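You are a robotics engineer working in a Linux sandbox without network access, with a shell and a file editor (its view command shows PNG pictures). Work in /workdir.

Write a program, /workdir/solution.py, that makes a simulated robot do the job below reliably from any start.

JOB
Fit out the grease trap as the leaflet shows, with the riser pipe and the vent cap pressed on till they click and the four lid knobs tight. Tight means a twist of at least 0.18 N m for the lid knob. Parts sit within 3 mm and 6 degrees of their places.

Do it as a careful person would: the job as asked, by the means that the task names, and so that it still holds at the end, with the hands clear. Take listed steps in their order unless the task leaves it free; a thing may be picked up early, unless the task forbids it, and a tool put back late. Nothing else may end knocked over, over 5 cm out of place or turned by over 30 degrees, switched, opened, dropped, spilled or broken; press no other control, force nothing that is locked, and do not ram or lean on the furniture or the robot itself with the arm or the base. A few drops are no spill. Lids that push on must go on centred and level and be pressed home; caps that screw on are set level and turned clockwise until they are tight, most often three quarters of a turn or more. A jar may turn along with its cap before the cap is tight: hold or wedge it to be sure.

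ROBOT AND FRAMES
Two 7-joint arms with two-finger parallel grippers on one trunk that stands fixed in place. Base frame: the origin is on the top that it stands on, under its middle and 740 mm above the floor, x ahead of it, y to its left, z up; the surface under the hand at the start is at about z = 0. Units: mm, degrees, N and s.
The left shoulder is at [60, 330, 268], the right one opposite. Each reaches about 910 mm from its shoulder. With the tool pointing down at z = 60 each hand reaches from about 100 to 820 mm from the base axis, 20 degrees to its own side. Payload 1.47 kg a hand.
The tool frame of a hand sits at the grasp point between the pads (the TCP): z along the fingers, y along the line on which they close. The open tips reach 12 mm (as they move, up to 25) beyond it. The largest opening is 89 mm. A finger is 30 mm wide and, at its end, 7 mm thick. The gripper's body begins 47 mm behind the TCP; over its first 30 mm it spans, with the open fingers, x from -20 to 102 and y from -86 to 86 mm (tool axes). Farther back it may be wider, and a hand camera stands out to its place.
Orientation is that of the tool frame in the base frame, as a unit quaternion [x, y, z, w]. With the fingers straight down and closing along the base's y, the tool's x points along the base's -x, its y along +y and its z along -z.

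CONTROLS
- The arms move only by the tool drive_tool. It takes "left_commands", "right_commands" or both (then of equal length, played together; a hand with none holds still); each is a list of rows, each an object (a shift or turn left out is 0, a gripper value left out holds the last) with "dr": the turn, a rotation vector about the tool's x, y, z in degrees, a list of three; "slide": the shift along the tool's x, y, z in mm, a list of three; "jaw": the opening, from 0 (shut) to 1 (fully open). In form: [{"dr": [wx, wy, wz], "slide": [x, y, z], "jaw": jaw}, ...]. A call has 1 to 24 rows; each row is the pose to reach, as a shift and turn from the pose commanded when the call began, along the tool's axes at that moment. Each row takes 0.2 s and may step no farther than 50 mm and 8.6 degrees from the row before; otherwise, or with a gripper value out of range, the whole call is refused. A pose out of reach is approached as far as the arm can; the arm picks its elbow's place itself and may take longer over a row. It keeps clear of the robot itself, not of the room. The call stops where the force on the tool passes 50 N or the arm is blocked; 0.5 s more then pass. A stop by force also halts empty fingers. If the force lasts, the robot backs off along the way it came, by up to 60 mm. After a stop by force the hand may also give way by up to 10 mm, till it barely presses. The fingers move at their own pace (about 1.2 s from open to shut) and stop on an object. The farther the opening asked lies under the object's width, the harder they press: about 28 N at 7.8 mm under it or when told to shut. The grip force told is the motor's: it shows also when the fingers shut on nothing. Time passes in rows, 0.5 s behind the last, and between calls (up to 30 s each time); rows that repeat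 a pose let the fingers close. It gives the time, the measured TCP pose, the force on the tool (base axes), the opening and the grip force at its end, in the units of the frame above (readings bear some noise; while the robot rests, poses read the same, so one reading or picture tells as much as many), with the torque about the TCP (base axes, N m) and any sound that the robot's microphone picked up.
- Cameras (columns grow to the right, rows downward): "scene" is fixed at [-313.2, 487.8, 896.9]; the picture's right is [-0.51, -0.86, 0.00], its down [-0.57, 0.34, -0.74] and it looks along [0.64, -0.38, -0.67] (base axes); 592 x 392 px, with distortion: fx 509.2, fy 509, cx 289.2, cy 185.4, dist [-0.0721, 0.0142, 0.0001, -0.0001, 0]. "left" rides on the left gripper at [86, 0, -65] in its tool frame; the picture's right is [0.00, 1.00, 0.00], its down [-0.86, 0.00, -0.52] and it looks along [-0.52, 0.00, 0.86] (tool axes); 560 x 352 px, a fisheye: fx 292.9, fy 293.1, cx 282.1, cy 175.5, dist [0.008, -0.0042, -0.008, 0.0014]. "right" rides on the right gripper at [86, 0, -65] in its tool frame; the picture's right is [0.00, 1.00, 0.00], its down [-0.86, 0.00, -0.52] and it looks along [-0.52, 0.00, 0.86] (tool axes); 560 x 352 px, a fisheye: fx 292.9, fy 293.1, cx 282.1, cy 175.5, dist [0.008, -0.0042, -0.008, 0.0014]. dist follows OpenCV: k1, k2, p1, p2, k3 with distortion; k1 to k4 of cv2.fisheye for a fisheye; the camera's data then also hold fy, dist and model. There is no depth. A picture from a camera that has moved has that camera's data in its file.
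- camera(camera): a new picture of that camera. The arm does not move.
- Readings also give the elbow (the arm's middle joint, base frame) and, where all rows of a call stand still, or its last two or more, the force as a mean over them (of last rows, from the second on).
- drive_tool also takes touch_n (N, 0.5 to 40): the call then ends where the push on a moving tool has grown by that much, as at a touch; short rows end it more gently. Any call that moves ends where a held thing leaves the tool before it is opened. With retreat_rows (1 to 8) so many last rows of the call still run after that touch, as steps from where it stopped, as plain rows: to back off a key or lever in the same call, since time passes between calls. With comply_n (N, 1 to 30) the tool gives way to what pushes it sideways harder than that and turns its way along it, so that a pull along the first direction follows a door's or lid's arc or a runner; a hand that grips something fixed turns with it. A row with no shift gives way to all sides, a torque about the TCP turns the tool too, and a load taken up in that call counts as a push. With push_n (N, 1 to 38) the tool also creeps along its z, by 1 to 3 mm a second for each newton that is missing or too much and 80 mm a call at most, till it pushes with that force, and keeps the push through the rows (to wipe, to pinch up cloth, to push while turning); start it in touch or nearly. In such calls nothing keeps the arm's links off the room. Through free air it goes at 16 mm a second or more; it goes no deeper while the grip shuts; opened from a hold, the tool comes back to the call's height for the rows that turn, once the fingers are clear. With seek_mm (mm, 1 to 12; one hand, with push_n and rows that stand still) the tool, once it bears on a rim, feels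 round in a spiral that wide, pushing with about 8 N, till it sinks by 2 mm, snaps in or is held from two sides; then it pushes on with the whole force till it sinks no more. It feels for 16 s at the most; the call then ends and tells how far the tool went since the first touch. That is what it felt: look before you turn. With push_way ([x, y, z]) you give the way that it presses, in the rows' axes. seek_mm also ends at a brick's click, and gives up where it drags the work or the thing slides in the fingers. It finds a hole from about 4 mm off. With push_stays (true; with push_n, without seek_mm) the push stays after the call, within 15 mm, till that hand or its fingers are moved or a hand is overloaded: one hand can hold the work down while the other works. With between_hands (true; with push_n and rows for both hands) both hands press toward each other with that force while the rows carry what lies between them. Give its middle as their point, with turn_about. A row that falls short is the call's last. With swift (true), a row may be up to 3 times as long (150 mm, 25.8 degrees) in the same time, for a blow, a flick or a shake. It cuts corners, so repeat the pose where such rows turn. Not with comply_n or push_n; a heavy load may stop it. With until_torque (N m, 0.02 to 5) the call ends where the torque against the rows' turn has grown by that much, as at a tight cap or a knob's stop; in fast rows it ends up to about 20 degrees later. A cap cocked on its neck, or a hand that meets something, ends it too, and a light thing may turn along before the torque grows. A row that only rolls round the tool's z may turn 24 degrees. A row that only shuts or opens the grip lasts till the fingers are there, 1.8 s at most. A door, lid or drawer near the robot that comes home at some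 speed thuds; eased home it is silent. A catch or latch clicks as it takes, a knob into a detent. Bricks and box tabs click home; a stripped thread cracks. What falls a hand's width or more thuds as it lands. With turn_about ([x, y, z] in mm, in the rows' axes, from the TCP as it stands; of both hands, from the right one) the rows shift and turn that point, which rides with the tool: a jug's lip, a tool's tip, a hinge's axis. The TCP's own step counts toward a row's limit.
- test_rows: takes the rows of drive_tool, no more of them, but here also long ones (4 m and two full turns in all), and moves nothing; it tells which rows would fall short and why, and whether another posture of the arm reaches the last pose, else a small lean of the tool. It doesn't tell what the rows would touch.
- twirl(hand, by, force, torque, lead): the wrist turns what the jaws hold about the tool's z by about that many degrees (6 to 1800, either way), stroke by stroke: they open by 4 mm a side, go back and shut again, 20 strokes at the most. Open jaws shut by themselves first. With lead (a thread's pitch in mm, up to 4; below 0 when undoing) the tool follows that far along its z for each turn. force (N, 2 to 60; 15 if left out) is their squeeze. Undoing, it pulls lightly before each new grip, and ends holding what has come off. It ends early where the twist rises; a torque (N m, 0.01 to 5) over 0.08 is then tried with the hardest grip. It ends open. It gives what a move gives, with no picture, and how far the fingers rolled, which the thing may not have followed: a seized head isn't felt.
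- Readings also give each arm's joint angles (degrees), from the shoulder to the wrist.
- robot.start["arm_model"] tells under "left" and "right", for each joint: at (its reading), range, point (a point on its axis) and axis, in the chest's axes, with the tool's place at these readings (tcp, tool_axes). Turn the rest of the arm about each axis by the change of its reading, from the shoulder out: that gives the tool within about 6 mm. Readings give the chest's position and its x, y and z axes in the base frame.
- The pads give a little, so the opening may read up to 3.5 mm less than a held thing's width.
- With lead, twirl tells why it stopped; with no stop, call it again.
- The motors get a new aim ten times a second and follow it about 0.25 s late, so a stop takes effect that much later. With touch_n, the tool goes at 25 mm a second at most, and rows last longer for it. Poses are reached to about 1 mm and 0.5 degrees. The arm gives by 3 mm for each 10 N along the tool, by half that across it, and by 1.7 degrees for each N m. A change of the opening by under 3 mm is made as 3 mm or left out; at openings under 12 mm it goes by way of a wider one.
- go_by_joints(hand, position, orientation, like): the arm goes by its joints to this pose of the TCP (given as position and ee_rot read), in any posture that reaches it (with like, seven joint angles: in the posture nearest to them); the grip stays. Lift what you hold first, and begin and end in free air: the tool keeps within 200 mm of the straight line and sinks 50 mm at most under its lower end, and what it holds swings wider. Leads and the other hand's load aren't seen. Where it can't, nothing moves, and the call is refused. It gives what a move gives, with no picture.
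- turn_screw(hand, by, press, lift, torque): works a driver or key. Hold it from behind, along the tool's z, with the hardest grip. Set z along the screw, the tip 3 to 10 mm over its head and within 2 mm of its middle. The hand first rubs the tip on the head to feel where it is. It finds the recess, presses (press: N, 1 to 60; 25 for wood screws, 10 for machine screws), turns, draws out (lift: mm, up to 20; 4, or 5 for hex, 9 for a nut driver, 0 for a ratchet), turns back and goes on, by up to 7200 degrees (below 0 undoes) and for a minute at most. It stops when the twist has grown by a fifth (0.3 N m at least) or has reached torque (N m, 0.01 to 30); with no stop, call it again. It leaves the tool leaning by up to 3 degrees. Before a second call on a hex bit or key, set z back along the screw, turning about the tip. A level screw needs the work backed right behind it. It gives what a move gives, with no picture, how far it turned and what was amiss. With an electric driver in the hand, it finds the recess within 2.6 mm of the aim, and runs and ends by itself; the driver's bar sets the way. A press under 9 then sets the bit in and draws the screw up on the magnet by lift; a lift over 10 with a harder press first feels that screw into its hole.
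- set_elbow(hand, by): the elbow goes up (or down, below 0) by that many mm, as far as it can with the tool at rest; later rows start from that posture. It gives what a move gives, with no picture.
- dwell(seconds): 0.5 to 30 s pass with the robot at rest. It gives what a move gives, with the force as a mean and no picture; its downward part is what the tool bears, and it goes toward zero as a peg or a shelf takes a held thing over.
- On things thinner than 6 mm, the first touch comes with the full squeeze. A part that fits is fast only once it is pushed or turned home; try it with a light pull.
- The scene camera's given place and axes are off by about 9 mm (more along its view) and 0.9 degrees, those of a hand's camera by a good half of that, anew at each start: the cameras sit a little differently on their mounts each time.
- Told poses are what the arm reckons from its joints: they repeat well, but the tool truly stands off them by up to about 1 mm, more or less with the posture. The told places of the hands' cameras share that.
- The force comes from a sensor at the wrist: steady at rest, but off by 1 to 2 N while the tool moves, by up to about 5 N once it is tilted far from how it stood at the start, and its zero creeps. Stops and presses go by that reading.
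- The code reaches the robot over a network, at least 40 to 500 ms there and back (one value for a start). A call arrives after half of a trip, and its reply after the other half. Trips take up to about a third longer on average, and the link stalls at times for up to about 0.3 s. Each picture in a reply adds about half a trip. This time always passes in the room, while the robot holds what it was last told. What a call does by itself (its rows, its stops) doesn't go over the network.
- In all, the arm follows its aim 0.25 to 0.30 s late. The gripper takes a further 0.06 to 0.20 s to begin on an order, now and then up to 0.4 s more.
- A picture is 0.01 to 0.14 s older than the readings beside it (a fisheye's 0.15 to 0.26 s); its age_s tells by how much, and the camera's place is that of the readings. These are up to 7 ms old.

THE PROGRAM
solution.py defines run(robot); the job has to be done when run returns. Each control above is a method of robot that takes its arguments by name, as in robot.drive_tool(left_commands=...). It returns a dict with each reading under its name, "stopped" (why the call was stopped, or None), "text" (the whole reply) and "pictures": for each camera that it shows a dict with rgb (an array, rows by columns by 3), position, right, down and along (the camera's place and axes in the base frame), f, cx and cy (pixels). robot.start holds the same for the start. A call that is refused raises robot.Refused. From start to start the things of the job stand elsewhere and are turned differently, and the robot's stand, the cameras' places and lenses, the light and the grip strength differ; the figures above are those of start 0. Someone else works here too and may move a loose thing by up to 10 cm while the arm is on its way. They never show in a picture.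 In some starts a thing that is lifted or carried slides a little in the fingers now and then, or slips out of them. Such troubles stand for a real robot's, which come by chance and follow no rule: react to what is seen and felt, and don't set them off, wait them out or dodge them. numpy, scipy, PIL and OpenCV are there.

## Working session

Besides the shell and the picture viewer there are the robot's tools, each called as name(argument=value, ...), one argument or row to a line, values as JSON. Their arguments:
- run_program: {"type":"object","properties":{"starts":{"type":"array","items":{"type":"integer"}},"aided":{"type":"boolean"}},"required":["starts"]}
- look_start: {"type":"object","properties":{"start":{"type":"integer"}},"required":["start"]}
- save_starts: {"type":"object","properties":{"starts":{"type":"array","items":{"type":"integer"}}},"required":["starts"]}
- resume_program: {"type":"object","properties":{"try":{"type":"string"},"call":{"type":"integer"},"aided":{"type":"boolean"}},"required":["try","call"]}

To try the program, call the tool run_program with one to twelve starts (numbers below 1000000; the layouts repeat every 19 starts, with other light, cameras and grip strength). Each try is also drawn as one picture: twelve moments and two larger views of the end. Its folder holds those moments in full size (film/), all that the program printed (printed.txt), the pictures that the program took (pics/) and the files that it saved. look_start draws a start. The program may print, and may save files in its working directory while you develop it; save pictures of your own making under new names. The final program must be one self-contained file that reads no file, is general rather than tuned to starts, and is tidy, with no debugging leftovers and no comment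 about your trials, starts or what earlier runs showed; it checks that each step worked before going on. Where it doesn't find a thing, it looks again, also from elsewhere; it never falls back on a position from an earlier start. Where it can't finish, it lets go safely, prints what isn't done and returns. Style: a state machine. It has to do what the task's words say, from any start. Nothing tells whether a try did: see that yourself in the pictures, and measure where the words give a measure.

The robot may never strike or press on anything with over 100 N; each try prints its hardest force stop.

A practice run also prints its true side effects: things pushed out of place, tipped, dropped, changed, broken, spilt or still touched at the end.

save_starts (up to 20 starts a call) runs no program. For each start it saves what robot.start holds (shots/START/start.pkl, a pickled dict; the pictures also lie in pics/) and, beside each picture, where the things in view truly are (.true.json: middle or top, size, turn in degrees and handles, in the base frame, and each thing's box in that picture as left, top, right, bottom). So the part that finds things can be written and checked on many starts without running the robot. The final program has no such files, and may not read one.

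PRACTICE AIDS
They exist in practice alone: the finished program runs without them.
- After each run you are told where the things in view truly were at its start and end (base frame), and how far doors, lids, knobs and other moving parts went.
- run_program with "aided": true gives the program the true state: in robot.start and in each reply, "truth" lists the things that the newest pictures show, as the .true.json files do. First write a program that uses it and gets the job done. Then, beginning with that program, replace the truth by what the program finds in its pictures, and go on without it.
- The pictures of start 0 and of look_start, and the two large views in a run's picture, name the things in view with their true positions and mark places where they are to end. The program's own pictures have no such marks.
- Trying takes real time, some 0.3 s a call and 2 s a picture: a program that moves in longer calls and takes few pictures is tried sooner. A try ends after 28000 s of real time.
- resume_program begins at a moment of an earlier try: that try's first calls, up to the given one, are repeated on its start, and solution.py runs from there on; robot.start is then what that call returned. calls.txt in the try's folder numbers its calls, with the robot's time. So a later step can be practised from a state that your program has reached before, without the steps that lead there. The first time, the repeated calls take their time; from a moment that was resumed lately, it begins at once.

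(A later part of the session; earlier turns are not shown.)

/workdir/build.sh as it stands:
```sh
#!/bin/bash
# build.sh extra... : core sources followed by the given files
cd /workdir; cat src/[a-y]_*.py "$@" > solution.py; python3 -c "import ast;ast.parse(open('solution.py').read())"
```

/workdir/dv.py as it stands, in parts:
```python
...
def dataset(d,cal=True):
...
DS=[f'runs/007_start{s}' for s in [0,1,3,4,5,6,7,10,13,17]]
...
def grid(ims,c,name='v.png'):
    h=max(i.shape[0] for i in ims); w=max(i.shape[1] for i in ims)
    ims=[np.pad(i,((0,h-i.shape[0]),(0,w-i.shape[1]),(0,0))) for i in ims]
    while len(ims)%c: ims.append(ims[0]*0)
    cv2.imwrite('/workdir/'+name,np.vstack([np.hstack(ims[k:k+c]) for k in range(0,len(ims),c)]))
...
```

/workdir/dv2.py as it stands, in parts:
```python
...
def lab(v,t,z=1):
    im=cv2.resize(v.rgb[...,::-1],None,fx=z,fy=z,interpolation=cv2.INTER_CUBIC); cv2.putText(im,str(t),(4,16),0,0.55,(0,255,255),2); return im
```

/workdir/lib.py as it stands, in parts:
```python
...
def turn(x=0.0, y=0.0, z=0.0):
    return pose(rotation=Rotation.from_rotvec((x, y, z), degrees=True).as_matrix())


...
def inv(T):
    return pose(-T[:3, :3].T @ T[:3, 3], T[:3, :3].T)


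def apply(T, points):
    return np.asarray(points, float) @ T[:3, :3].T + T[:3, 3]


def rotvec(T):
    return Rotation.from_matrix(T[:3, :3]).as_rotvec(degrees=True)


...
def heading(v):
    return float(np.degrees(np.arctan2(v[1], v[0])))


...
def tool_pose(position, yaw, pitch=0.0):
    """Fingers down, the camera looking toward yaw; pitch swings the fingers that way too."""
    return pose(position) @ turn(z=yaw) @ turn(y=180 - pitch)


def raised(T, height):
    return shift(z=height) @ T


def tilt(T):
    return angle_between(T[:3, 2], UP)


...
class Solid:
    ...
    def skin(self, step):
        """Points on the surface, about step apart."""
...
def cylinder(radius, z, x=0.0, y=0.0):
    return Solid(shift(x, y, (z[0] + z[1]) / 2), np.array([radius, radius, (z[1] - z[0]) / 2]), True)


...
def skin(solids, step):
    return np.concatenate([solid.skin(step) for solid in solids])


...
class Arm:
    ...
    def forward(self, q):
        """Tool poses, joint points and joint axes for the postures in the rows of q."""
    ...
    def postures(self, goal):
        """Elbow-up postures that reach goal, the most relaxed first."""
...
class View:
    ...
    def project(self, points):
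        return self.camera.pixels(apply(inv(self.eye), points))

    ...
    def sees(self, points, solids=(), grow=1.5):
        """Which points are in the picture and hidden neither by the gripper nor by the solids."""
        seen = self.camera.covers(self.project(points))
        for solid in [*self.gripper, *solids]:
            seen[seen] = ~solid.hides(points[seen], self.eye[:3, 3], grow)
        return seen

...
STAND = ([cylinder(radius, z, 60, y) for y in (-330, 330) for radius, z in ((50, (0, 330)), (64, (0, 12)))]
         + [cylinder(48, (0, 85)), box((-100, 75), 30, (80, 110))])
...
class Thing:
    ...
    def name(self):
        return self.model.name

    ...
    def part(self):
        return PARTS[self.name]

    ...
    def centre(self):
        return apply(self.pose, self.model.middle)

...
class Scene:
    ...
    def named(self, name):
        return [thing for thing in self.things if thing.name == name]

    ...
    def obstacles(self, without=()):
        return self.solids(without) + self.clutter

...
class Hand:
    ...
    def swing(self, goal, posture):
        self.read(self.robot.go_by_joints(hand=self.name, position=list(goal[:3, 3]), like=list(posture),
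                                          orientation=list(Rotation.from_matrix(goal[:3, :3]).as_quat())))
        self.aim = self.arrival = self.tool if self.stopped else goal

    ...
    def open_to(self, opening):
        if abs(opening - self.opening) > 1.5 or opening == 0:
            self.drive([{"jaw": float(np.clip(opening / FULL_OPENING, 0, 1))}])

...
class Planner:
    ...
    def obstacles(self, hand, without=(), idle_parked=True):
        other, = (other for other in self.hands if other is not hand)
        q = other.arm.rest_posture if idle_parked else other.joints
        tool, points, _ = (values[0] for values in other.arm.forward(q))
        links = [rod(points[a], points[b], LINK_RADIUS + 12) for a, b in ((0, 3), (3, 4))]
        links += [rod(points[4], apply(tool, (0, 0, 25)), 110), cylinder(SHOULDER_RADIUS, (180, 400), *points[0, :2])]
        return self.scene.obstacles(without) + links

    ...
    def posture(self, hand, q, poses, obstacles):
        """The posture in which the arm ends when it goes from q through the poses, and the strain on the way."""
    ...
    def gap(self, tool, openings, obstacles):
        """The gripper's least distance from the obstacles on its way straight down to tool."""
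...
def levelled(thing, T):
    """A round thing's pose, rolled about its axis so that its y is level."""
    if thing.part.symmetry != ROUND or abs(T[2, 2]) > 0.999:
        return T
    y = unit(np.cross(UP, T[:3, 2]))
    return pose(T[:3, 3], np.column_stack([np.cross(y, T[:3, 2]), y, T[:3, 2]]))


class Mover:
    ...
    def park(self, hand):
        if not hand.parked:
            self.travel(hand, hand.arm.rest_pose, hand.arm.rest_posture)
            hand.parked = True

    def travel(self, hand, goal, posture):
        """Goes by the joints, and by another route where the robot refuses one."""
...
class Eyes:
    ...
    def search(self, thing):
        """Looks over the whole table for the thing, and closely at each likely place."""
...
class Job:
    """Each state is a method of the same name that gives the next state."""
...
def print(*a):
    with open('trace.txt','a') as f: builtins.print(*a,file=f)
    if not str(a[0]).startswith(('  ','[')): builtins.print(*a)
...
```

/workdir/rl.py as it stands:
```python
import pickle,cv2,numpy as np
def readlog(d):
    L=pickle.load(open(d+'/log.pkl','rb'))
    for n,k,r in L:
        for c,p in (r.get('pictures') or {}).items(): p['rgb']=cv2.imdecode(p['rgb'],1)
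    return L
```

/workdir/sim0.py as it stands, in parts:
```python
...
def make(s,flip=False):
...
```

View /workdir/v.png

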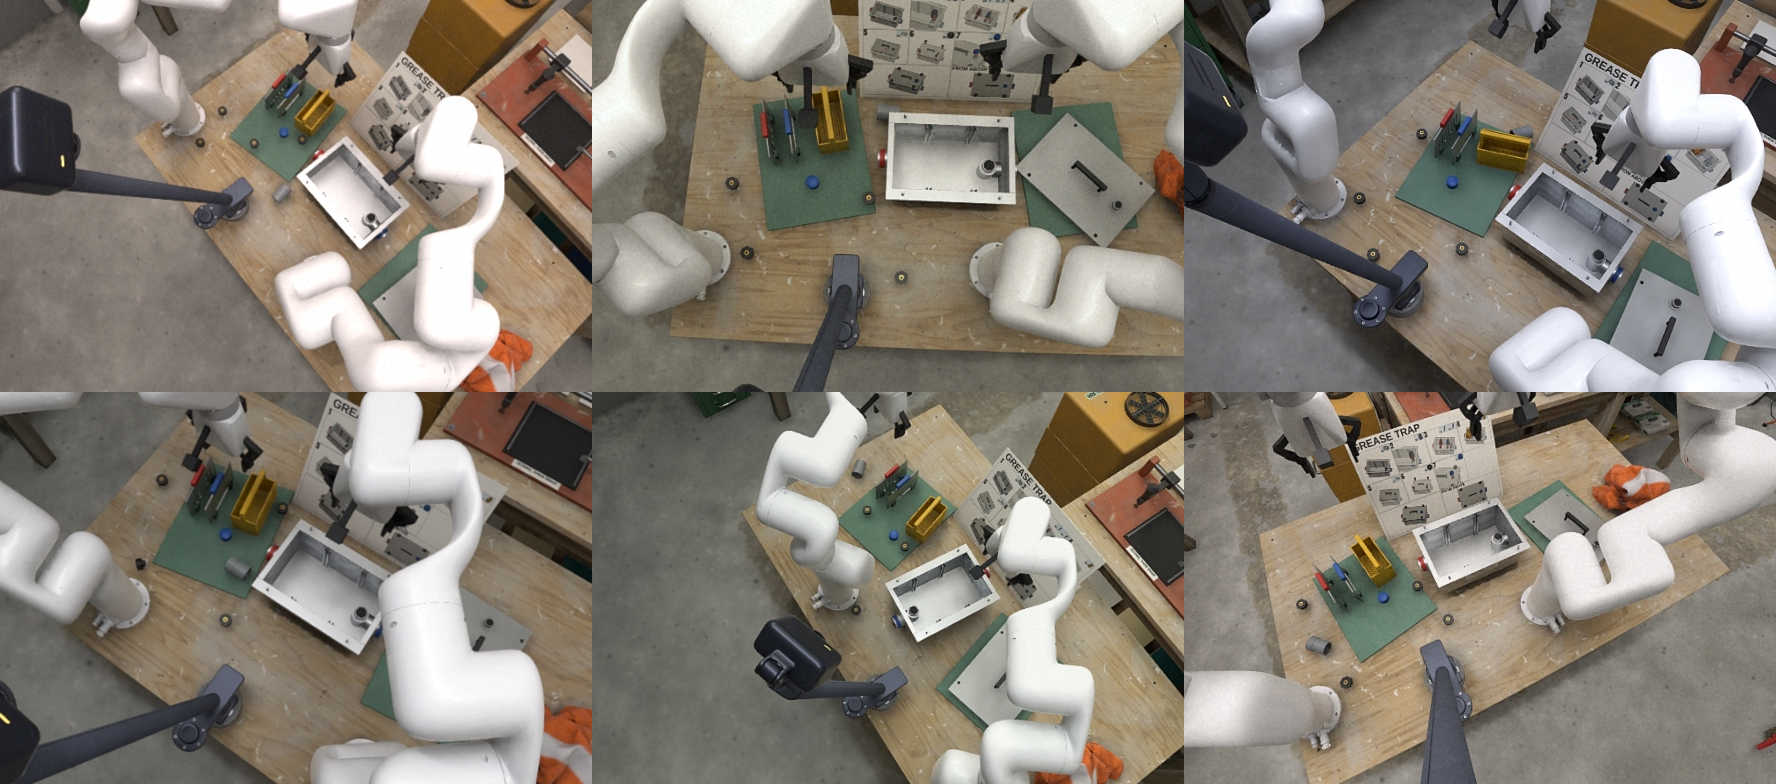

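```bash
cd /workdir && ./mklib.sh 2>/dev/null; cat mklib.sh; cat dv.py | head -40; cat > dbg.py <<'E'
from sim0 import *
s=int(sys.argv[1]); sc,hands,P=make(s)
for th in sc.named('knob')+sc.named('cap'):
    r=np.linalg.norm(th.centre[:2]-(60,330))
    if r>160: continue
    print(th.name,th.centre.round(),'r',r.round(),'tilt',tilt(th.pose))
    for g in th.part.grips:
        if abs(g.lean)>(60 if tilt(th.pose)<10 else 200): continue
        for h in hands:
            obs=P.obstacles(h,[th]); out=[]
            for k in range(24):
                tool=levelled(th,th.pose)@turn(z=15*k)@g.tool
                wrist = apply(tool, (0, 0, -246)) - h.arm.shoulder
                if tool[2,2]>0.1 or abs(tool[2,1])>0.3: out.append(' '); continue
                if np.linalg.norm(wrist)>730: out.append('f'); continue
                if P.gap(tool,(g.width+9,g.width),obs)<2.5: out.append('g'); continue
                qs=h.arm.postures(tool)
                if not qs: out.append('k'); continue
                above=raised(tool,140); st=min(P.posture(h,q,[above],obs)[1] for q in qs[:3])
                out.append('x' if st==np.inf else str(min(9,int(st))))
            if ''.join(out).strip(): print('  lean %4d cost %.1f %s'%(g.lean,g.cost,h.name[0]),''.join(out))
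E
python3 dbg.py 4; python3 dbg.py 10
```

```text
cd /workdir; cat src/[a-y]_*.py devlog.py devrun.py > lib.$$.tmp && mv lib.$$.tmp lib.py
import os; os.system('sh /workdir/mklib.sh')
from lib import *
from rl import readlog
import builtins,lib; print=lib.print=builtins.print
import pickle,time,sys
np.set_printoptions(suppress=True,precision=2,linewidth=170)
def tool_of(r,h): return pose(r[h+'_position'],Rotation.from_quat(r[h+'_ee_rot']).as_matrix())
def dataset(d,cal=True):
    L=readlog(d); cams={h:Camera(L[0][2]['pictures'][h]) for h in HANDS}; V=[]; note={}; truth=None
    for n,k,r in L:
        if 'left_position' in r: last=r
        if n=='note':
            note=k
            if k['tag']=='truth': truth=k['things']
        if n=='camera' and k['camera'] in HANDS:
            h=k['camera']; v=View(cams[h],r['pictures'][h]['rgb'],tool_of(last,h),last[h+'_opening']); v.hand=h; v.note=note; v.tag=note.get('tag'); v.truth=r.get('truth'); V.append(v)
    if cal:
        f=d+'/cal.pkl'
        if not os.path.exists(f):
            for h in HANDS: calibrate(cams[h],[v for v in V if v.hand==h and v.tag=='survey'])
            pickle.dump({h:(c.mount,c.gains) for h,c in cams.items()},open(f,'wb'))
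        for h,(m,g) in pickle.load(open(f,'rb')).items(): cams[h].mount,cams[h].gains=m,g
    return V,cams,truth,L
def six(T): return np.r_[T[:3,3],rotvec(T)]
DS=[f'runs/007_start{s}' for s in [0,1,3,4,5,6,7,10,13,17]]
def rect(v,T,ra,rb,res,grid=20,gain=1):
    # plane z=0 of T
    A,B=np.meshgrid(np.arange(ra[0],ra[1],res*np.sign(ra[1]-ra[0])),np.arange(rb[0],rb[1],res*np.sign(rb[1]-rb[0])))
    uv=v.project(apply(T,np.stack([A,B,0*A],-1))).astype(np.float32)
    im=cv2.remap(v.rgb,uv,None,cv2.INTER_CUBIC)[...,::-1].copy()
    im=(255*(im/255.)**(1/gain)).astype(np.uint8); ov=im.copy()
    for x in range(-1000,1000,grid):
        i=np.argmin(abs(A[0]-x))
        if abs(A[0,i]-x)<res: cv2.line(ov,(i,0),(i,9999),(255,255,0),1); cv2.putText(im,str(x),(i+1,10),0,0.33,(0,0,255),1)
        i=np.argmin(abs(B[:,0]-x))
        if abs(B[i,0]-x)<res: cv2.line(ov,(0,i),(9999,i),(255,255,0),1); cv2.putText(im,str(x),(0,i-1),0,0.33,(0,0,255),1)
    return cv2.addWeighted(im,0.8,ov,0.2,0)
def grid(ims,c,name='v.png'):
    h=max(i.shape[0] for i in ims); w=max(i.shape[1] for i in ims)
    ims=[np.pad(i,((0,h-i.shape[0]),(0,w-i.shape[1]),(0,0))) for i in ims]
knob [ 75. 228.  10.] r 103.0 tilt 0.0
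  lean    0 cost 0.0 l gggggggggggggggggggggggg
  lean    0 cost 0.0 r gggggggggggggggggggggggg
  lean  -15 cost 1.5 l ggggggggkkggggggkggggggg
  lean  -15 cost 1.5 r gggggggggggggggggggggggg
  lean   15 cost 1.5 l kkkkkgggggggggggggggkkkk
  lean   15 cost 1.5 r gggggggggggggggggggggggg
  lean  -30 cost 3.0 l ggggggggkkkggggkkkgggggg
  lean  -30 cost 3.0 r gggggggggggggggggggggggg
  lean   30 cost 3.0 l 55kkkkggggggggggggggkkkk
  lean   30 cost 3.0 r gggggggggggggggggggggggg
  lean  -45 cost 4.5 l ggggggg6kkkkkkkkk5gggggg
  lean  -45 cost 4.5 r ffggggggggggggggggggggff
  lean  -60 cost 6.0 l gggggggkkggggkkxggkggggg
  lean  -60 cost 6.0 r ffffgggggggggggggggggfff
  lean   45 cost 4.5 l gggggggggggggggggggggggg
  lean   45 cost 4.5 r ggggggggggffffgggggggggg
  lean   60 cost 6.0 l gggggggggggggggggggggggg
  lean   60 cost 6.0 r gggggggggfffffffgggggggg
  lean    0 cost 1.8 l gggggggggggggggggggggggg
  lean    0 cost 1.8 r gggggggggggggggggggggggg
  lean    0 cost 1.8 l gggkgggggggggggggggggggg
  lean    0 cost 1.8 r gggggggggggggggggggggggg
  lean  -15 cost 3.2 l ggggggggkkggggggkkgggggg
  lean  -15 cost 3.2 r gggggggggggggggggggggggg
  lean  -15 cost 3.2 l gggggggggkggggggkggggggg
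  lean  -15 cost 3.2 r gggggggggggggggggggggggg
  lean   15 cost 3.2 l kkkkkggggggggggggggggkkk
  lean   15 cost 3.2 r gggggggggggggggggggggggg
  lean   15 cost 3.2 l kkkkkkggggggggggggggkkkk
  lean   15 cost 3.2 r gggggggggggggggggggggggg
  lean  -60 cost 8.0 l gggggggggggggggggggggggg
  lean  -60 cost 8.0 r ffffgggggggggggggggggfff
  lean   60 cost 8.0 l gggggggggggggggggggggggg
  lean   60 cost 8.0 r gggggggggfffffffgggggggg
knob [159. 355.  13.] r 102.0 tilt 89.99999999999999
  lean    0 cost 0.0 l gg         ggg         g
  lean    0 cost 0.0 r gg         ggg         g
  lean  -15 cost 1.5 l            ggg          
  lean  -15 cost 1.5 r            ggg          
  lean   15 cost 1.5 l gg                     g
  lean   15 cost 1.5 r gg                     g
  lean  -30 cost 3.0 l            ggg          
  lean  -30 cost 3.0 r            ggg          
  lean   30 cost 3.0 l gg                     g
  lean   30 cost 3.0 r gg                     g
  lean  -45 cost 4.5 l            ggg          
  lean  -45 cost 4.5 r            ggg          
  lean  -60 cost 6.0 l            ggg          
  lean  -60 cost 6.0 r            ggg          
  lean  -75 cost 7.5 l            ggg          
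  lean  -75 cost 7.5 r            ggg          
  lean  -90 cost 9.0 l            kgg          
  lean  -90 cost 9.0 r            ggg          
  lean   45 cost 4.5 l gg                     g
  lean   45 cost 4.5 r gg                     g
  lean   60 cost 6.0 l gg                     g
  lean   60 cost 6.0 r gg                     g
  lean   75 cost 7.5 l gg                     g
  lean   75 cost 7.5 r gg                     g
  lean   90 cost 9.0 l gg                     k
  lean   90 cost 9.0 r gg                     g
  lean    0 cost 1.8 l gg         ggg         g
  lean    0 cost 1.8 r gg         ggg         g
  lean    0 cost 1.8 l gg         ggg         g
  lean    0 cost 1.8 r gg         ggg         g
  lean  -15 cost 3.2 l            ggg          
  lean  -15 cost 3.2 r            ggg          
  lean  -15 cost 3.2 l            ggg          
  lean  -15 cost 3.2 r            ggg          
  lean   15 cost 3.2 l gg                     g
  lean   15 cost 3.2 r gg                     g
  lean   15 cost 3.2 l gg                     g
  lean   15 cost 3.2 r gg                     g
  lean  -60 cost 8.0 l            ggg          
  lean  -60 cost 8.0 r            ggg          
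  lean   60 cost 8.0 l gg                     g
  lean   60 cost 8.0 r gg                     g
  lean  -75 cost 9.5 l            ggg          
  lean  -75 cost 9.5 r            ggg          
  lean  -90 cost 11.0 l            ggg          
  lean  -90 cost 11.0 r            ggf          
  lean -105 cost 12.5 l            ggg          
  lean -105 cost 12.5 r            gff          
  lean -120 cost 14.0 l            ggg          
  lean -120 cost 14.0 r            fff          
  lean   75 cost 9.5 l gg                     g
  lean   75 cost 9.5 r gg                     g
  lean   90 cost 11.0 l gg                     g
  lean   90 cost 11.0 r gf                     g
  lean  105 cost 12.5 l gg                     g
  lean  105 cost 12.5 r ff                     g
  lean  120 cost 14.0 l gg                     g
  lean  120 cost 14.0 r ff                     f
  lean  180 cost 18.0 l gg         ggg         g
  lean  180 cost 18.0 r ff         fff         f
```

```bash
cd /workdir && cat dv2.py rl.py; python3 - <<'E'
from rl import readlog
import collections
for d in ('runs/015_start19','runs/014_start19','runs/014_start28'):
    L=readlog(d); c=collections.Counter(r['refused'][:400] for n,k,r in L if 'refused' in r)
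    print(d,c)
E
grep -l test_rows runs/*/calls.txt
```

```text
from dv import *
import lib
def runviews(d):
    """views of a full run, keyed by call number, with the calibrated cameras and checkpoints"""
    L=readlog(d); first=pickle.load(open(d+'/first.pkl','rb')); cams={h:Camera(first['pictures'][h]) for h in HANDS}
    cps={k:pickle.loads(v) for k,v in pickle.load(open(d+'/cps.pkl','rb')).items()}
    for h,v in zip(HANDS,cps[max(cps)]['hands']): cams[h].mount,cams[h].gains=v['mount'],v['gains']
    V={}; i=int(open(d+'/base.txt').read()) if os.path.exists(d+'/base.txt') else 0; R={}
    for n,k,r in L:
        if n not in('start','note'): i+=1
        R[i]=(n,k,r)
        if 'left_position' in r: last=r
        if n=='camera' and k['camera'] in HANDS:
            h=k['camera']; v=View(cams[h],r['pictures'][h]['rgb'],tool_of(last,h),last[h+'_opening']); v.hand=h; v.truth=r.get('truth'); V[i]=v
    return V,cps,R,first
class Fake:
    Refused=ZeroDivisionError
    def __init__(s,start): s.start=start
def jobat(first,cps,call):
    job=Job(Fake(first)); lib._restore(job,cps[max(k for k in cps if k<=call)]); return job
def lab(v,t,z=1):
    im=cv2.resize(v.rgb[...,::-1],None,fx=z,fy=z,interpolation=cv2.INTER_CUBIC); cv2.putText(im,str(t),(4,16),0,0.55,(0,255,255),2); return im
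import pickle,cv2,numpy as np
def readlog(d):
    L=pickle.load(open(d+'/log.pkl','rb'))
    for n,k,r in L:
        for c,p in (r.get('pictures') or {}).items(): p['rgb']=cv2.imdecode(p['rgb'],1)
    return L
runs/015_start19 Counter({'it found no way there; nothing moved': 10})
runs/014_start19 Counter({'it found no way there; nothing moved': 14})
runs/014_start28 Counter()
runs/004_start0/calls.txt
```

```bash
cd /workdir && cat > t_probe.py <<'E'


def trace(*a, **k): pass
def run(robot):
    np.set_printoptions(suppress=True,precision=1,linewidth=170)
    job=Job(robot); L,R=job.hands
    job.mover.park(L); job.mover.park(R)
    def go(h,T,q=None):
        h.parked=False; job.mover.travel(h,T,h.arm.postures(T)[0] if q is None else q)
    def test(h,T):
        D=inv(h.aim)@T
        r=robot.test_rows(**{h.name+'_commands':[{'slide':list(D[:3,3]),'dr':list(rotvec(D))}]})
        return r
    go(R,tool_pose((220,60,330),90,0)); R.open_to(45)
    print('rest',L.joints)
    q0=L.joints.copy()
    for name,q in (('rest',None),('away',[135,0,135,90,0,90,0])):
        if q is not None:
            T=L.arm.forward(np.array(q,float))[0][0]; print(T[:3,3])
            q=np.array(q,float); q[2]*=-1; T=L.arm.forward(q)[0][0]; print(T[:3,3])
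    r=test(R,tool_pose((75,228,30),90,0)); print({k:v for k,v in r.items() if k!='pictures'})
    for p in [(75,228,30),(75,228,200),(75,200,200),(75,170,200),(159,355,30),(159,355,200),(199,313,200)]:
        for pitch in (0,30):
            r=test(R,tool_pose(p,heading(np.subtract((60,330),p[:2])),pitch)); print(p,pitch,r['text'][:400])
E
./build.sh t_probe.py; python3 - <<'E'
from sim0 import *
sc,hands,P=make(4)
for h in hands:
    print(h.arm.rest_posture, h.arm.reference)
    for q in ([0,0,0,90,0,90,0],[30,0,0,90,0,90,0],[0,0,30,90,0,90,0],[0,20,0,90,0,90,0],[0,0,0,90,0,90,30]):
        T,p,a=h.arm.forward(np.array(q,float)); print(q,T[0,:3,3],T[0,:3,0],a[0,1])
E
```

```text
[-90.07 -22.93   0.   111.07   0.    91.86  -0.03] [  39.73  -15.6     7.26  105.74    1.95   89.79 -133.26]
[0, 0, 0, 90, 0, 90, 0] [531.26 329.73 391.65] [ 1. -0.  0.] [0. 1. 0.]
[30, 0, 0, 90, 0, 90, 0] [468.03  94.25 391.65] [ 0.87 -0.5   0.  ] [0.5  0.87 0.  ]
[0, 0, 30, 90, 0, 90, 0] [468.01  94.24 391.66] [ 0.87 -0.5   0.  ] [0. 1. 0.]
[0, 20, 0, 90, 0, 90, 0] [545.18 329.72 223.09] [ 0.94 -0.   -0.34] [0. 1. 0.]
[0, 0, 0, 90, 0, 90, 30] [531.26 329.74 391.65] [0.87 0.5  0.  ] [0. 1. 0.]
[-89.96 -22.95   0.   111.08  -0.    91.86   0.02] [  74.94  -50.43  -37.24  118.85  -28.57  103.22 -138.07]
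[0, 0, 0, 90, 0, 90, 0] [ 531.   -330.26  391.58] [ 1. -0. -0.] [0. 1. 0.]
[30, 0, 0, 90, 0, 90, 0] [468.01 -94.71 391.58] [ 0.87  0.5  -0.  ] [-0.5   0.87  0.  ]
[0, 0, 30, 90, 0, 90, 0] [468.02 -94.72 391.57] [ 0.87  0.5  -0.  ] [0. 1. 0.]
[0, 20, 0, 90, 0, 90, 0] [ 544.89 -330.27  223.01] [ 0.94 -0.   -0.34] [0. 1. 0.]
[0, 0, 0, 90, 0, 90, 30] [ 530.98 -330.27  391.58] [ 0.87 -0.5  -0.  ] [0. 1. 0.]
```

run_program(
  starts=[4],
)

```text
start 4: the program ran to its end; ended at 23 s after 21 calls; force stops 0; side effects: none; picture: runs/016_start4/film.png
truly, at the start (base frame, mm): grease trap tank middle [285.0, -210.0, 67.0], turned -90.0 degrees; inlet baffle middle [347.0, 195.0, 59.0], turned -78.0 degrees; outlet baffle middle [357.0, 146.0, 57.0], turned -78.0 degrees; strainer basket middle [380.0, 59.0, 59.0], turned -78.0 degrees; trap lid middle [275.0, -533.0, 38.0], turned -132.0 degrees; riser pipe middle [418.0, -74.0, 19.0], turned -4.0 degrees; lid knob middle [210.0, -37.0, 18.0], turned -16.0 degrees; lid knob middle [75.0, 228.0, 10.0], turned 94.0 degrees; lid knob middle [233.0, 279.0, 10.0], turned -134.0 degrees; lid knob middle [36.0, -116.0, 10.0], turned -44.0 degrees; vent cap middle [242.0, 93.0, 18.0], turned -84.0 degrees; leaflet middle [560.0, -213.0, 133.0], turned -90.0 degrees; trap parts board middle [305.0, 100.0, 17.0], turned -78.0 degrees; trap lid board middle [304.0, -512.0, 9.0], turned -82.0 degrees
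truly, at the end (base frame, mm): grease trap tank middle [285.0, -210.0, 67.0], turned -90.0 degrees; inlet baffle middle [347.0, 195.0, 59.0], turned -78.0 degrees; outlet baffle middle [357.0, 146.0, 57.0], turned -78.0 degrees; strainer basket middle [380.0, 59.0, 59.0], turned -78.0 degrees; trap lid middle [275.0, -533.0, 38.0], turned -132.0 degrees; riser pipe middle [418.0, -74.0, 19.0], turned -4.0 degrees; lid knob middle [210.0, -37.0, 18.0], turned -16.0 degrees; lid knob middle [75.0, 228.0, 10.0], turned 94.0 degrees; lid knob middle [233.0, 279.0, 10.0], turned -134.0 degrees; lid knob middle [36.0, -116.0, 10.0], turned -44.0 degrees; vent cap middle [242.0, 93.0, 18.0], turned -84.0 degrees; trap parts board middle [305.0, 100.0, 17.0], turned -78.0 degrees
 30) 0 right hand would fall short: row 1 (row 1: the arm would meet the other arm; short by 122.0 mm and 3.0 degrees; no clear posture reaches the last pose from here; it does with the tool turned by [9.0, 12.0, 0.0] degrees about the base axes)
(75, 228, 30) 30 every row is in reach
(75, 228, 200) 0 right hand would fall short: row 1 (row 1: the arm would meet the other arm; short by 111.0 mm and 4.0 degrees; no clear posture reaches the last pose from here; it does with the tool turned by [30.0, 4.0, 0.0] degrees about the base axes)
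(75, 228, 200) 30 every row is in reach
(75, 200, 200) 0 right hand would fall short: row 1 (row 1: the arm would meet the other arm; short by 82.0 mm and 2.0 degrees; no clear posture reaches the last pose from here; it does with the tool turned by [15.0, 2.0, 0.0] degrees about the base axes)
(75, 200, 200) 30 every row is in reach
(75, 170, 200) 0 right hand would fall short: row 1 (row 1: the arm would meet the other arm; short by 43.0 mm and 1.0 degrees; no clear posture reaches the last pose from here; it does with the tool turned by [1.0, -15.0, 0.0] degrees about the base axes)
(75, 170, 200) 30 every row is in reach
(159, 355, 30) 0 right hand would fall short: row 1 (row 1: the arm would meet the other arm; short by 222.0 mm and 54.0 degrees; no clear posture reaches the last pose from here; it does with the tool turned by [15.0, 26.0, 0.0] degrees about the base axes)
(159, 355, 30) 30 right hand would fall short: row 1 (row 1: the arm would meet the other arm; short by 153.0 mm and 39.0 degrees; no clear posture reaches the last pose from here; it does with the tool turned by [25.0, 6.0, -15.0] degrees about the base axes)
(159, 355, 200) 0 right hand would fall short: row 1 (row 1: the arm would meet the other arm; short by 195.0 mm and 62.0 degrees; no clear posture reaches the last pose from here)
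(159, 355, 200) 30 right hand would fall short: row 1 (row 1: the arm would meet the other arm; short by 166.0 mm and 54.0 degrees; no clear posture reaches the last pose from here)
(199, 313, 200) 0 right hand would fall short: row 1 (row 1: the arm would meet the other arm; short by 134.0 mm and 39.0 degrees; no clear posture reaches the last pose from here)
(199, 313, 200) 30 right hand would fall short: row 1 (row 1: the arm would meet the other arm; short by 61.0 mm and 19.0 degrees; no clear posture reaches the last pose from here; it does with the tool turned by [10.0, 9.0, -5.0] degrees about the base axes)
```

```bash
cd /workdir && cat > t_probe.py <<'E'


import re
def trace(*a, **k): pass
def run(robot):
    np.set_printoptions(suppress=True,precision=1,linewidth=170)
    job=Job(robot); L,R=job.hands
    job.mover.park(L); job.mover.park(R)
    def go(h,T,q=None):
        h.parked=False; job.mover.travel(h,T,h.arm.postures(T)[0] if q is None else q)
    def test(h,Ts):
        Ds=[inv(h.aim)@T for T in Ts]
        return robot.test_rows(**{h.name+'_commands':[{'slide':list(D[:3,3]),'dr':list(rotvec(D))} for D in Ds]})['text']
    go(R,tool_pose((250,30,300),120,0)); R.open_to(45)
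    f=open('probe.txt','w')
    for q in ([-90,-23,0,111,0,92,0],[-90,0,0,95,0,85,0],[-168,0,78,95,0,85,0],[-150,15,60,75,10,95,0]):
        q=np.array(q,float); T=L.arm.forward(q)[0][0]; L.swing(T,q); print('LEFT',L.joints,L.tool[:3,3])
        for z in (30,200):
          for pitch in (0,20):
            out=[]
            for a in (-100,-75,-50,-25,0):
                u=np.array([np.cos(np.radians(a)),np.sin(np.radians(a)),0]); c=np.array([60,330,z])
                t=test(R,[tool_pose(c+260*u,a+180,pitch),tool_pose(c+60*u,a+180,pitch)]); f.write(t+'\n')
                m=re.search(r'row (\d): ([^;]*); short by ([\d.]+)',t)
                out.append('ok' if not m else '%s:%d(%s)'%(m[1],float(m[3])+(60 if m[1]=='2' else 260),m[2][-9:]))
            print('  z',z,'pitch',pitch,out)
E
./build.sh t_probe.py
```

```text
(no output)
```

run_program(
  starts=[4],
)

```text
start 4: the program ran to its end; ended at 50 s after 90 calls; force stops 0; side effects: none; picture: runs/017_start4/film.png
truly, at the start (base frame, mm): grease trap tank middle [285.0, -210.0, 67.0], turned -90.0 degrees; inlet baffle middle [347.0, 195.0, 59.0], turned -78.0 degrees; outlet baffle middle [357.0, 146.0, 57.0], turned -78.0 degrees; strainer basket middle [380.0, 59.0, 59.0], turned -78.0 degrees; trap lid middle [275.0, -533.0, 38.0], turned -132.0 degrees; riser pipe middle [418.0, -74.0, 19.0], turned -4.0 degrees; lid knob middle [210.0, -37.0, 18.0], turned -16.0 degrees; lid knob middle [75.0, 228.0, 10.0], turned 94.0 degrees; lid knob middle [233.0, 279.0, 10.0], turned -134.0 degrees; lid knob middle [36.0, -116.0, 10.0], turned -44.0 degrees; vent cap middle [242.0, 93.0, 18.0], turned -84.0 degrees; leaflet middle [560.0, -213.0, 133.0], turned -90.0 degrees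; trap parts board middle [305.0, 100.0, 17.0], turned -78.0 degrees; trap lid board middle [304.0, -512.0, 9.0], turned -82.0 degrees
truly, at the end (base frame, mm): grease trap tank middle [285.0, -210.0, 67.0], turned -90.0 degrees; inlet baffle middle [347.0, 195.0, 59.0], turned -78.0 degrees; outlet baffle middle [357.0, 146.0, 57.0], turned -78.0 degrees; strainer basket middle [380.0, 59.0, 59.0], turned -78.0 degrees; trap lid middle [275.0, -533.0, 38.0], turned -132.0 degrees; riser pipe middle [418.0, -74.0, 19.0], turned -4.0 degrees; lid knob middle [210.0, -37.0, 18.0], turned -16.0 degrees; lid knob middle [75.0, 228.0, 10.0], turned 94.0 degrees; lid knob middle [233.0, 279.0, 10.0], turned -134.0 degrees; lid knob middle [36.0, -116.0, 10.0], turned -44.0 degrees; vent cap middle [242.0, 93.0, 18.0], turned -84.0 degrees; trap parts board middle [305.0, 100.0, 17.0], turned -78.0 degrees; leaflet middle [560.0, -213.0, 133.0], turned -90.0 degrees
LEFT [-87.  -22.9  -2.3 110.9  -0.7  92.2   0.9] [ 60.1 679.2 400.8]
  z 30 pitch 0 ["1:305(ot's body)", '2:124(other arm)', '2:149(other arm)', '2:176(other arm)', '2:196(other arm)']
  z 30 pitch 20 ["1:305(ot's body)", "2:88(ot's body)", "2:94(ot's body)", "2:96(ot's body)", '1:282(stretched)']
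  z 200 pitch 0 ['2:166(other arm)', '2:177(other arm)', '2:187(other arm)', '2:200(other arm)', '1:271(stretched)']
  z 200 pitch 20 ["2:228(ot's body)", '2:132(other arm)', '2:151(other arm)', '2:165(other arm)', '1:302(stretched)']
LEFT [-85.5   0.2  -4.6  94.8   0.1  85.2  -0.1] [ 60.  806.5 361.4]
  z 30 pitch 0 ["1:305(ot's body)", "2:119(ot's body)", '2:123(other arm)', '2:164(other arm)', '2:188(other arm)']
  z 30 pitch 20 ["1:305(ot's body)", "2:88(ot's body)", "2:94(ot's body)", "2:96(ot's body)", '1:282(stretched)']
  z 200 pitch 0 ['2:129(other arm)', '2:124(other arm)', '2:144(other arm)', '2:185(other arm)', '1:271(stretched)']
  z 200 pitch 20 ["2:228(ot's body)", '2:88(other arm)', '2:107(other arm)', '2:154(other arm)', '1:302(stretched)']
LEFT [-85.5   0.   -4.5  95.    0.1  85.   -0.1] [ 60.1 806.3 361.3]
  z 30 pitch 0 ["1:305(ot's body)", "2:119(ot's body)", '2:129(other arm)', '2:169(other arm)', '2:191(other arm)']
  z 30 pitch 20 ["1:305(ot's body)", "2:88(ot's body)", "2:94(ot's body)", "2:96(ot's body)", '1:282(stretched)']
  z 200 pitch 0 ['2:129(other arm)', '2:127(other arm)', '2:149(other arm)', '2:190(other arm)', '1:271(stretched)']
  z 200 pitch 20 ["2:228(ot's body)", '2:90(other arm)', '2:112(other arm)', '2:159(other arm)', '1:302(stretched)']
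LEFT [-146.1   13.8   54.6   74.7   11.9   95.5   -1.2] [ 58.6 836.3 438.3]
  z 30 pitch 0 ["1:305(ot's body)", '2:119(other arm)', '2:123(other arm)', "2:128(ot's body)", "2:129(ot's body)"]
  z 30 pitch 20 ["1:305(ot's body)", "2:88(ot's body)", "2:94(ot's body)", "2:96(ot's body)", '1:282(stretched)']
  z 200 pitch 0 ['2:133(other arm)', '2:135(other arm)', '2:132(other arm)', '2:124(other arm)', '1:271(stretched)']
  z 200 pitch 20 ["2:228(ot's body)", '2:98(other arm)', '2:94(other arm)', '2:88(other arm)', '1:302(stretched)']
```

```bash
cd /workdir && cat runs/017_start4/printed.txt
```

```text
LEFT [-87.  -22.9  -2.3 110.9  -0.7  92.2   0.9] [ 60.1 679.2 400.8]
  z 30 pitch 0 ["1:305(ot's body)", '2:124(other arm)', '2:149(other arm)', '2:176(other arm)', '2:196(other arm)']
  z 30 pitch 20 ["1:305(ot's body)", "2:88(ot's body)", "2:94(ot's body)", "2:96(ot's body)", '1:282(stretched)']
  z 200 pitch 0 ['2:166(other arm)', '2:177(other arm)', '2:187(other arm)', '2:200(other arm)', '1:271(stretched)']
  z 200 pitch 20 ["2:228(ot's body)", '2:132(other arm)', '2:151(other arm)', '2:165(other arm)', '1:302(stretched)']
LEFT [-85.5   0.2  -4.6  94.8   0.1  85.2  -0.1] [ 60.  806.5 361.4]
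  z 30 pitch 0 ["1:305(ot's body)", "2:119(ot's body)", '2:123(other arm)', '2:164(other arm)', '2:188(other arm)']
  z 30 pitch 20 ["1:305(ot's body)", "2:88(ot's body)", "2:94(ot's body)", "2:96(ot's body)", '1:282(stretched)']
  z 200 pitch 0 ['2:129(other arm)', '2:124(other arm)', '2:144(other arm)', '2:185(other arm)', '1:271(stretched)']
  z 200 pitch 20 ["2:228(ot's body)", '2:88(other arm)', '2:107(other arm)', '2:154(other arm)', '1:302(stretched)']
LEFT [-85.5   0.   -4.5  95.    0.1  85.   -0.1] [ 60.1 806.3 361.3]
  z 30 pitch 0 ["1:305(ot's body)", "2:119(ot's body)", '2:129(other arm)', '2:169(other arm)', '2:191(other arm)']
  z 30 pitch 20 ["1:305(ot's body)", "2:88(ot's body)", "2:94(ot's body)", "2:96(ot's body)", '1:282(stretched)']
  z 200 pitch 0 ['2:129(other arm)', '2:127(other arm)', '2:149(other arm)', '2:190(other arm)', '1:271(stretched)']
  z 200 pitch 20 ["2:228(ot's body)", '2:90(other arm)', '2:112(other arm)', '2:159(other arm)', '1:302(stretched)']
LEFT [-146.1   13.8   54.6   74.7   11.9   95.5   -1.2] [ 58.6 836.3 438.3]
  z 30 pitch 0 ["1:305(ot's body)", '2:119(other arm)', '2:123(other arm)', "2:128(ot's body)", "2:129(ot's body)"]
  z 30 pitch 20 ["1:305(ot's body)", "2:88(ot's body)", "2:94(ot's body)", "2:96(ot's body)", '1:282(stretched)']
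  z 200 pitch 0 ['2:133(other arm)', '2:135(other arm)', '2:132(other arm)', '2:124(other arm)', '1:271(stretched)']
  z 200 pitch 20 ["2:228(ot's body)", '2:98(other arm)', '2:94(other arm)', '2:88(other arm)', '1:302(stretched)']
```

```bash
cd /workdir && python3 - <<'E'
from dv2 import *
import json,glob
ims=[]
for d in DS:
    V,cams,truth,L=dataset(d,cal=False)
    tank=[t for t in truth if 'tank' in t['name']][0]['centre']
    for h,s in (('left',1),('right',-1)):
        v=[v for v in V if v.hand==h and v.tag=='survey' and np.linalg.norm(v.tool[:2,3]-(280,560*s))<20]
        if v: ims.append(cv2.resize(lab(v[0],f'{d[-7:]} {h} tank y={tank[1]}'),None,fx=.7,fy=.7))
grid(ims,4)
E
```

```text
(no output)
```

View /workdir/v.png

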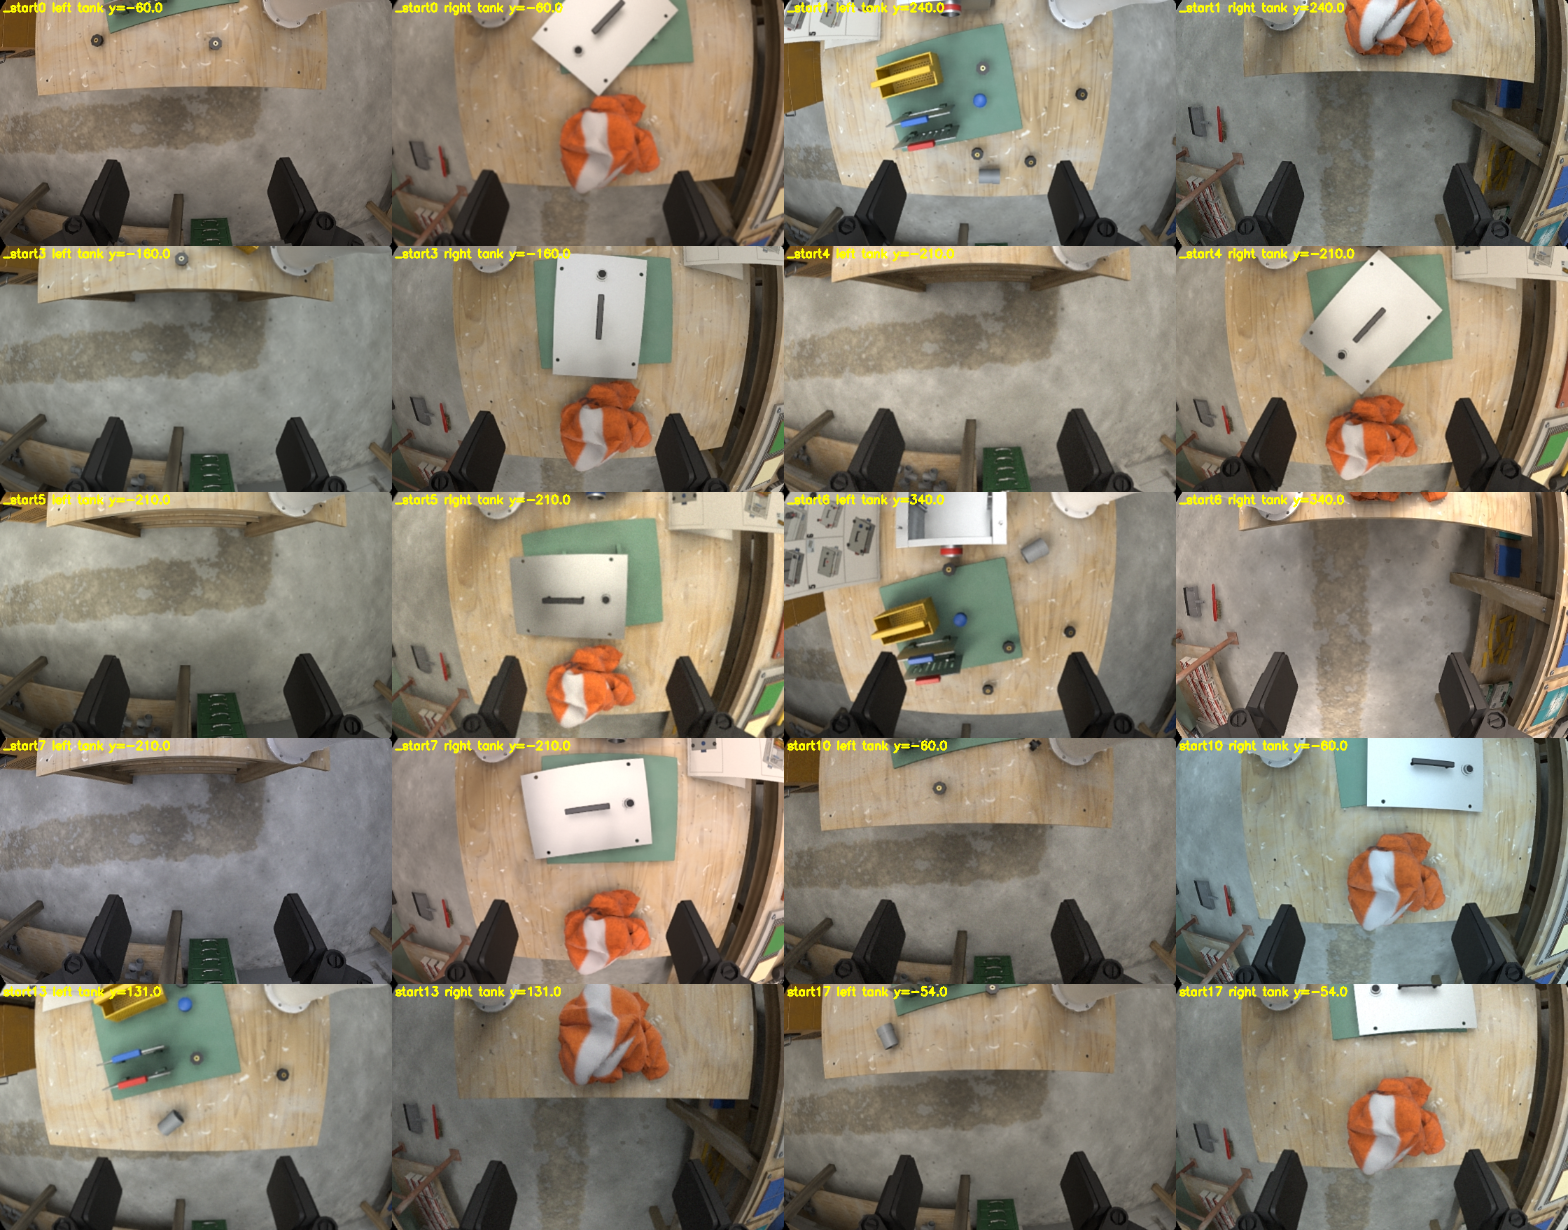

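```bash
cd /workdir && cat ed.py; sed -n 40,80p dv.py; python3 - <<'E'
from dv2 import *
V,cams,truth,L=dataset(DS[0])
ims=[]
pole=cylinder(20,(0,900),-75,0)
for v in V:
    if v.tag!='survey': continue
    pts=pole.skin(10); s=v.sees(pts[pts[:,2]<400])
    if s.sum()>30:
        im=lab(v,'',1.5)
        for so in [pole]+STAND[-2:]:
            p=so.skin(12); p=p[v.sees(p)]
            for u in v.project(p): cv2.circle(im,tuple((u*1.5).astype(int)),1,(0,0,255),-1)
        ims.append(im)
print(len(ims)); grid(ims[:4],2)
E
```

```text
def edit(p,*pairs):
    p='/workdir/'+p; s=open(p).read()
    for a,b in pairs:
        assert s.count(a)==1,(p,a,s.count(a))
        s=s.replace(a,b)
    open(p,'w').write(s)
    ims=[np.pad(i,((0,h-i.shape[0]),(0,w-i.shape[1]),(0,0))) for i in ims]
    while len(ims)%c: ims.append(ims[0]*0)
    cv2.imwrite('/workdir/'+name,np.vstack([np.hstack(ims[k:k+c]) for k in range(0,len(ims),c)]))
def draw(v,items,zoom=3,size=None,centre=None,gain=1.0):
    P=[v.project(apply(T,m.outline(T,v)[:,:3])) for m,T in items]
    A=np.vstack(P) if P else np.zeros((0,2))
    if centre is None: centre=(A.min(0)+A.max(0))/2 if len(A) else np.array([280,176])
    if size is None: size=(np.ptp(A,axis=0)+16) if len(A) else (100,100)
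    size=np.array(size,float)*np.ones(2); o=np.array(centre)-size/2
    im=cv2.warpAffine(v.rgb[...,::-1],np.array([[zoom,0,-o[0]*zoom],[0,zoom,-o[1]*zoom]]),tuple((size*zoom).astype(int)),flags=cv2.INTER_CUBIC)
    im=(255*(im/255.)**(1/gain)).astype(np.uint8)
    for k,p in enumerate(P):
        for x,y in (p-o)*zoom: cv2.circle(im,(int(x*16),int(y*16)),12,[(255,0,255),(0,255,0),(255,255,0)][k%3],-1,cv2.LINE_AA,4)
    return im
def fitdims(make,p,T,views,freedom,reaches=(4,3,2,2,1.5),sig=3.0):
    # make(params)->Model ; joint fit of dims and pose (world-frame twist about T origin)
    names=list(p); x=np.r_[[p[n] for n in names],np.zeros(6)].astype(float); x0=x.copy(); n=len(names)
    P=lambda x: pose(T[:3,3])@twist(x[n:])@pose(rotation=T[:3,:3])
    def alledges(x,v):
        m=make(**dict(zip(names,x))); eye=apply(inv(P(x)),v.eye[:3,3])
        return placed(P(x),np.vstack([m.edges]+[flanks(b,eye,1e9) if 0 else np.vstack([flanks(b,eye,b.half[2]*2/8.01)]) for b in m.barrels])),m
    for reach in reaches:
        data=[]
        for v in views:
            E,m=alledges(x,v); seen=v.sees(E[:,:3])
            for s in moved(m.solids,P(x)): seen&=~s.hides(E[:,:3],v.eye[:3,3],-0.45)
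            if seen.sum()>5: data.append((v,seen,*search_edges(v,v.tones,E[seen],reach)))
        def res(x): return np.concatenate([np.sum((v.project(alledges(x,v)[0][seen,:3])-f)*nn,1)*np.sqrt(s) for v,seen,f,nn,s in data]+[(x-x0)[:n]/sig,x[n:]/(np.array(freedom)+1e-4)/3])
        r=least_squares(res,x,loss='soft_l1',f_scale=0.3,max_nfev=6); x=r.x
    print({a:round(float(b),2) for a,b in zip(names,x)},'pose',P(x)[:3,3],rotvec(P(x)),'res',np.median(abs(r.fun)).round(2))
    return make(**dict(zip(names,x))),P(x)
def L(a,b,n): 
    return line(a,b,np.linalg.norm(np.subtract(a,b))/(n+.01))
def RC(x,y,z,n,m,x0=0):
    c=[(x0-x,-y,z),(x0+x,-y,z),(x0+x,y,z),(x0-x,y,z)]
    return np.vstack([L(c[i-1],c[i],n if i%2 else m) for i in range(4)])
def WF(x,y,z0,z1,n,m,k):
    return np.vstack([RC(x,y,z0,n,m),RC(x,y,z1,n,m)]+[L((a*x,b*y,z0),(a*x,b*y,z1),k) for a in(-1,1) for b in (-1,1)])
NM={'grease trap tank':'tank','inlet baffle':'inlet baffle','outlet baffle':'outlet baffle','strainer basket':'basket','trap lid':'lid','riser pipe':'riser','lid knob':'knob','vent cap':'cap','leaflet':'leaflet'}
6
```

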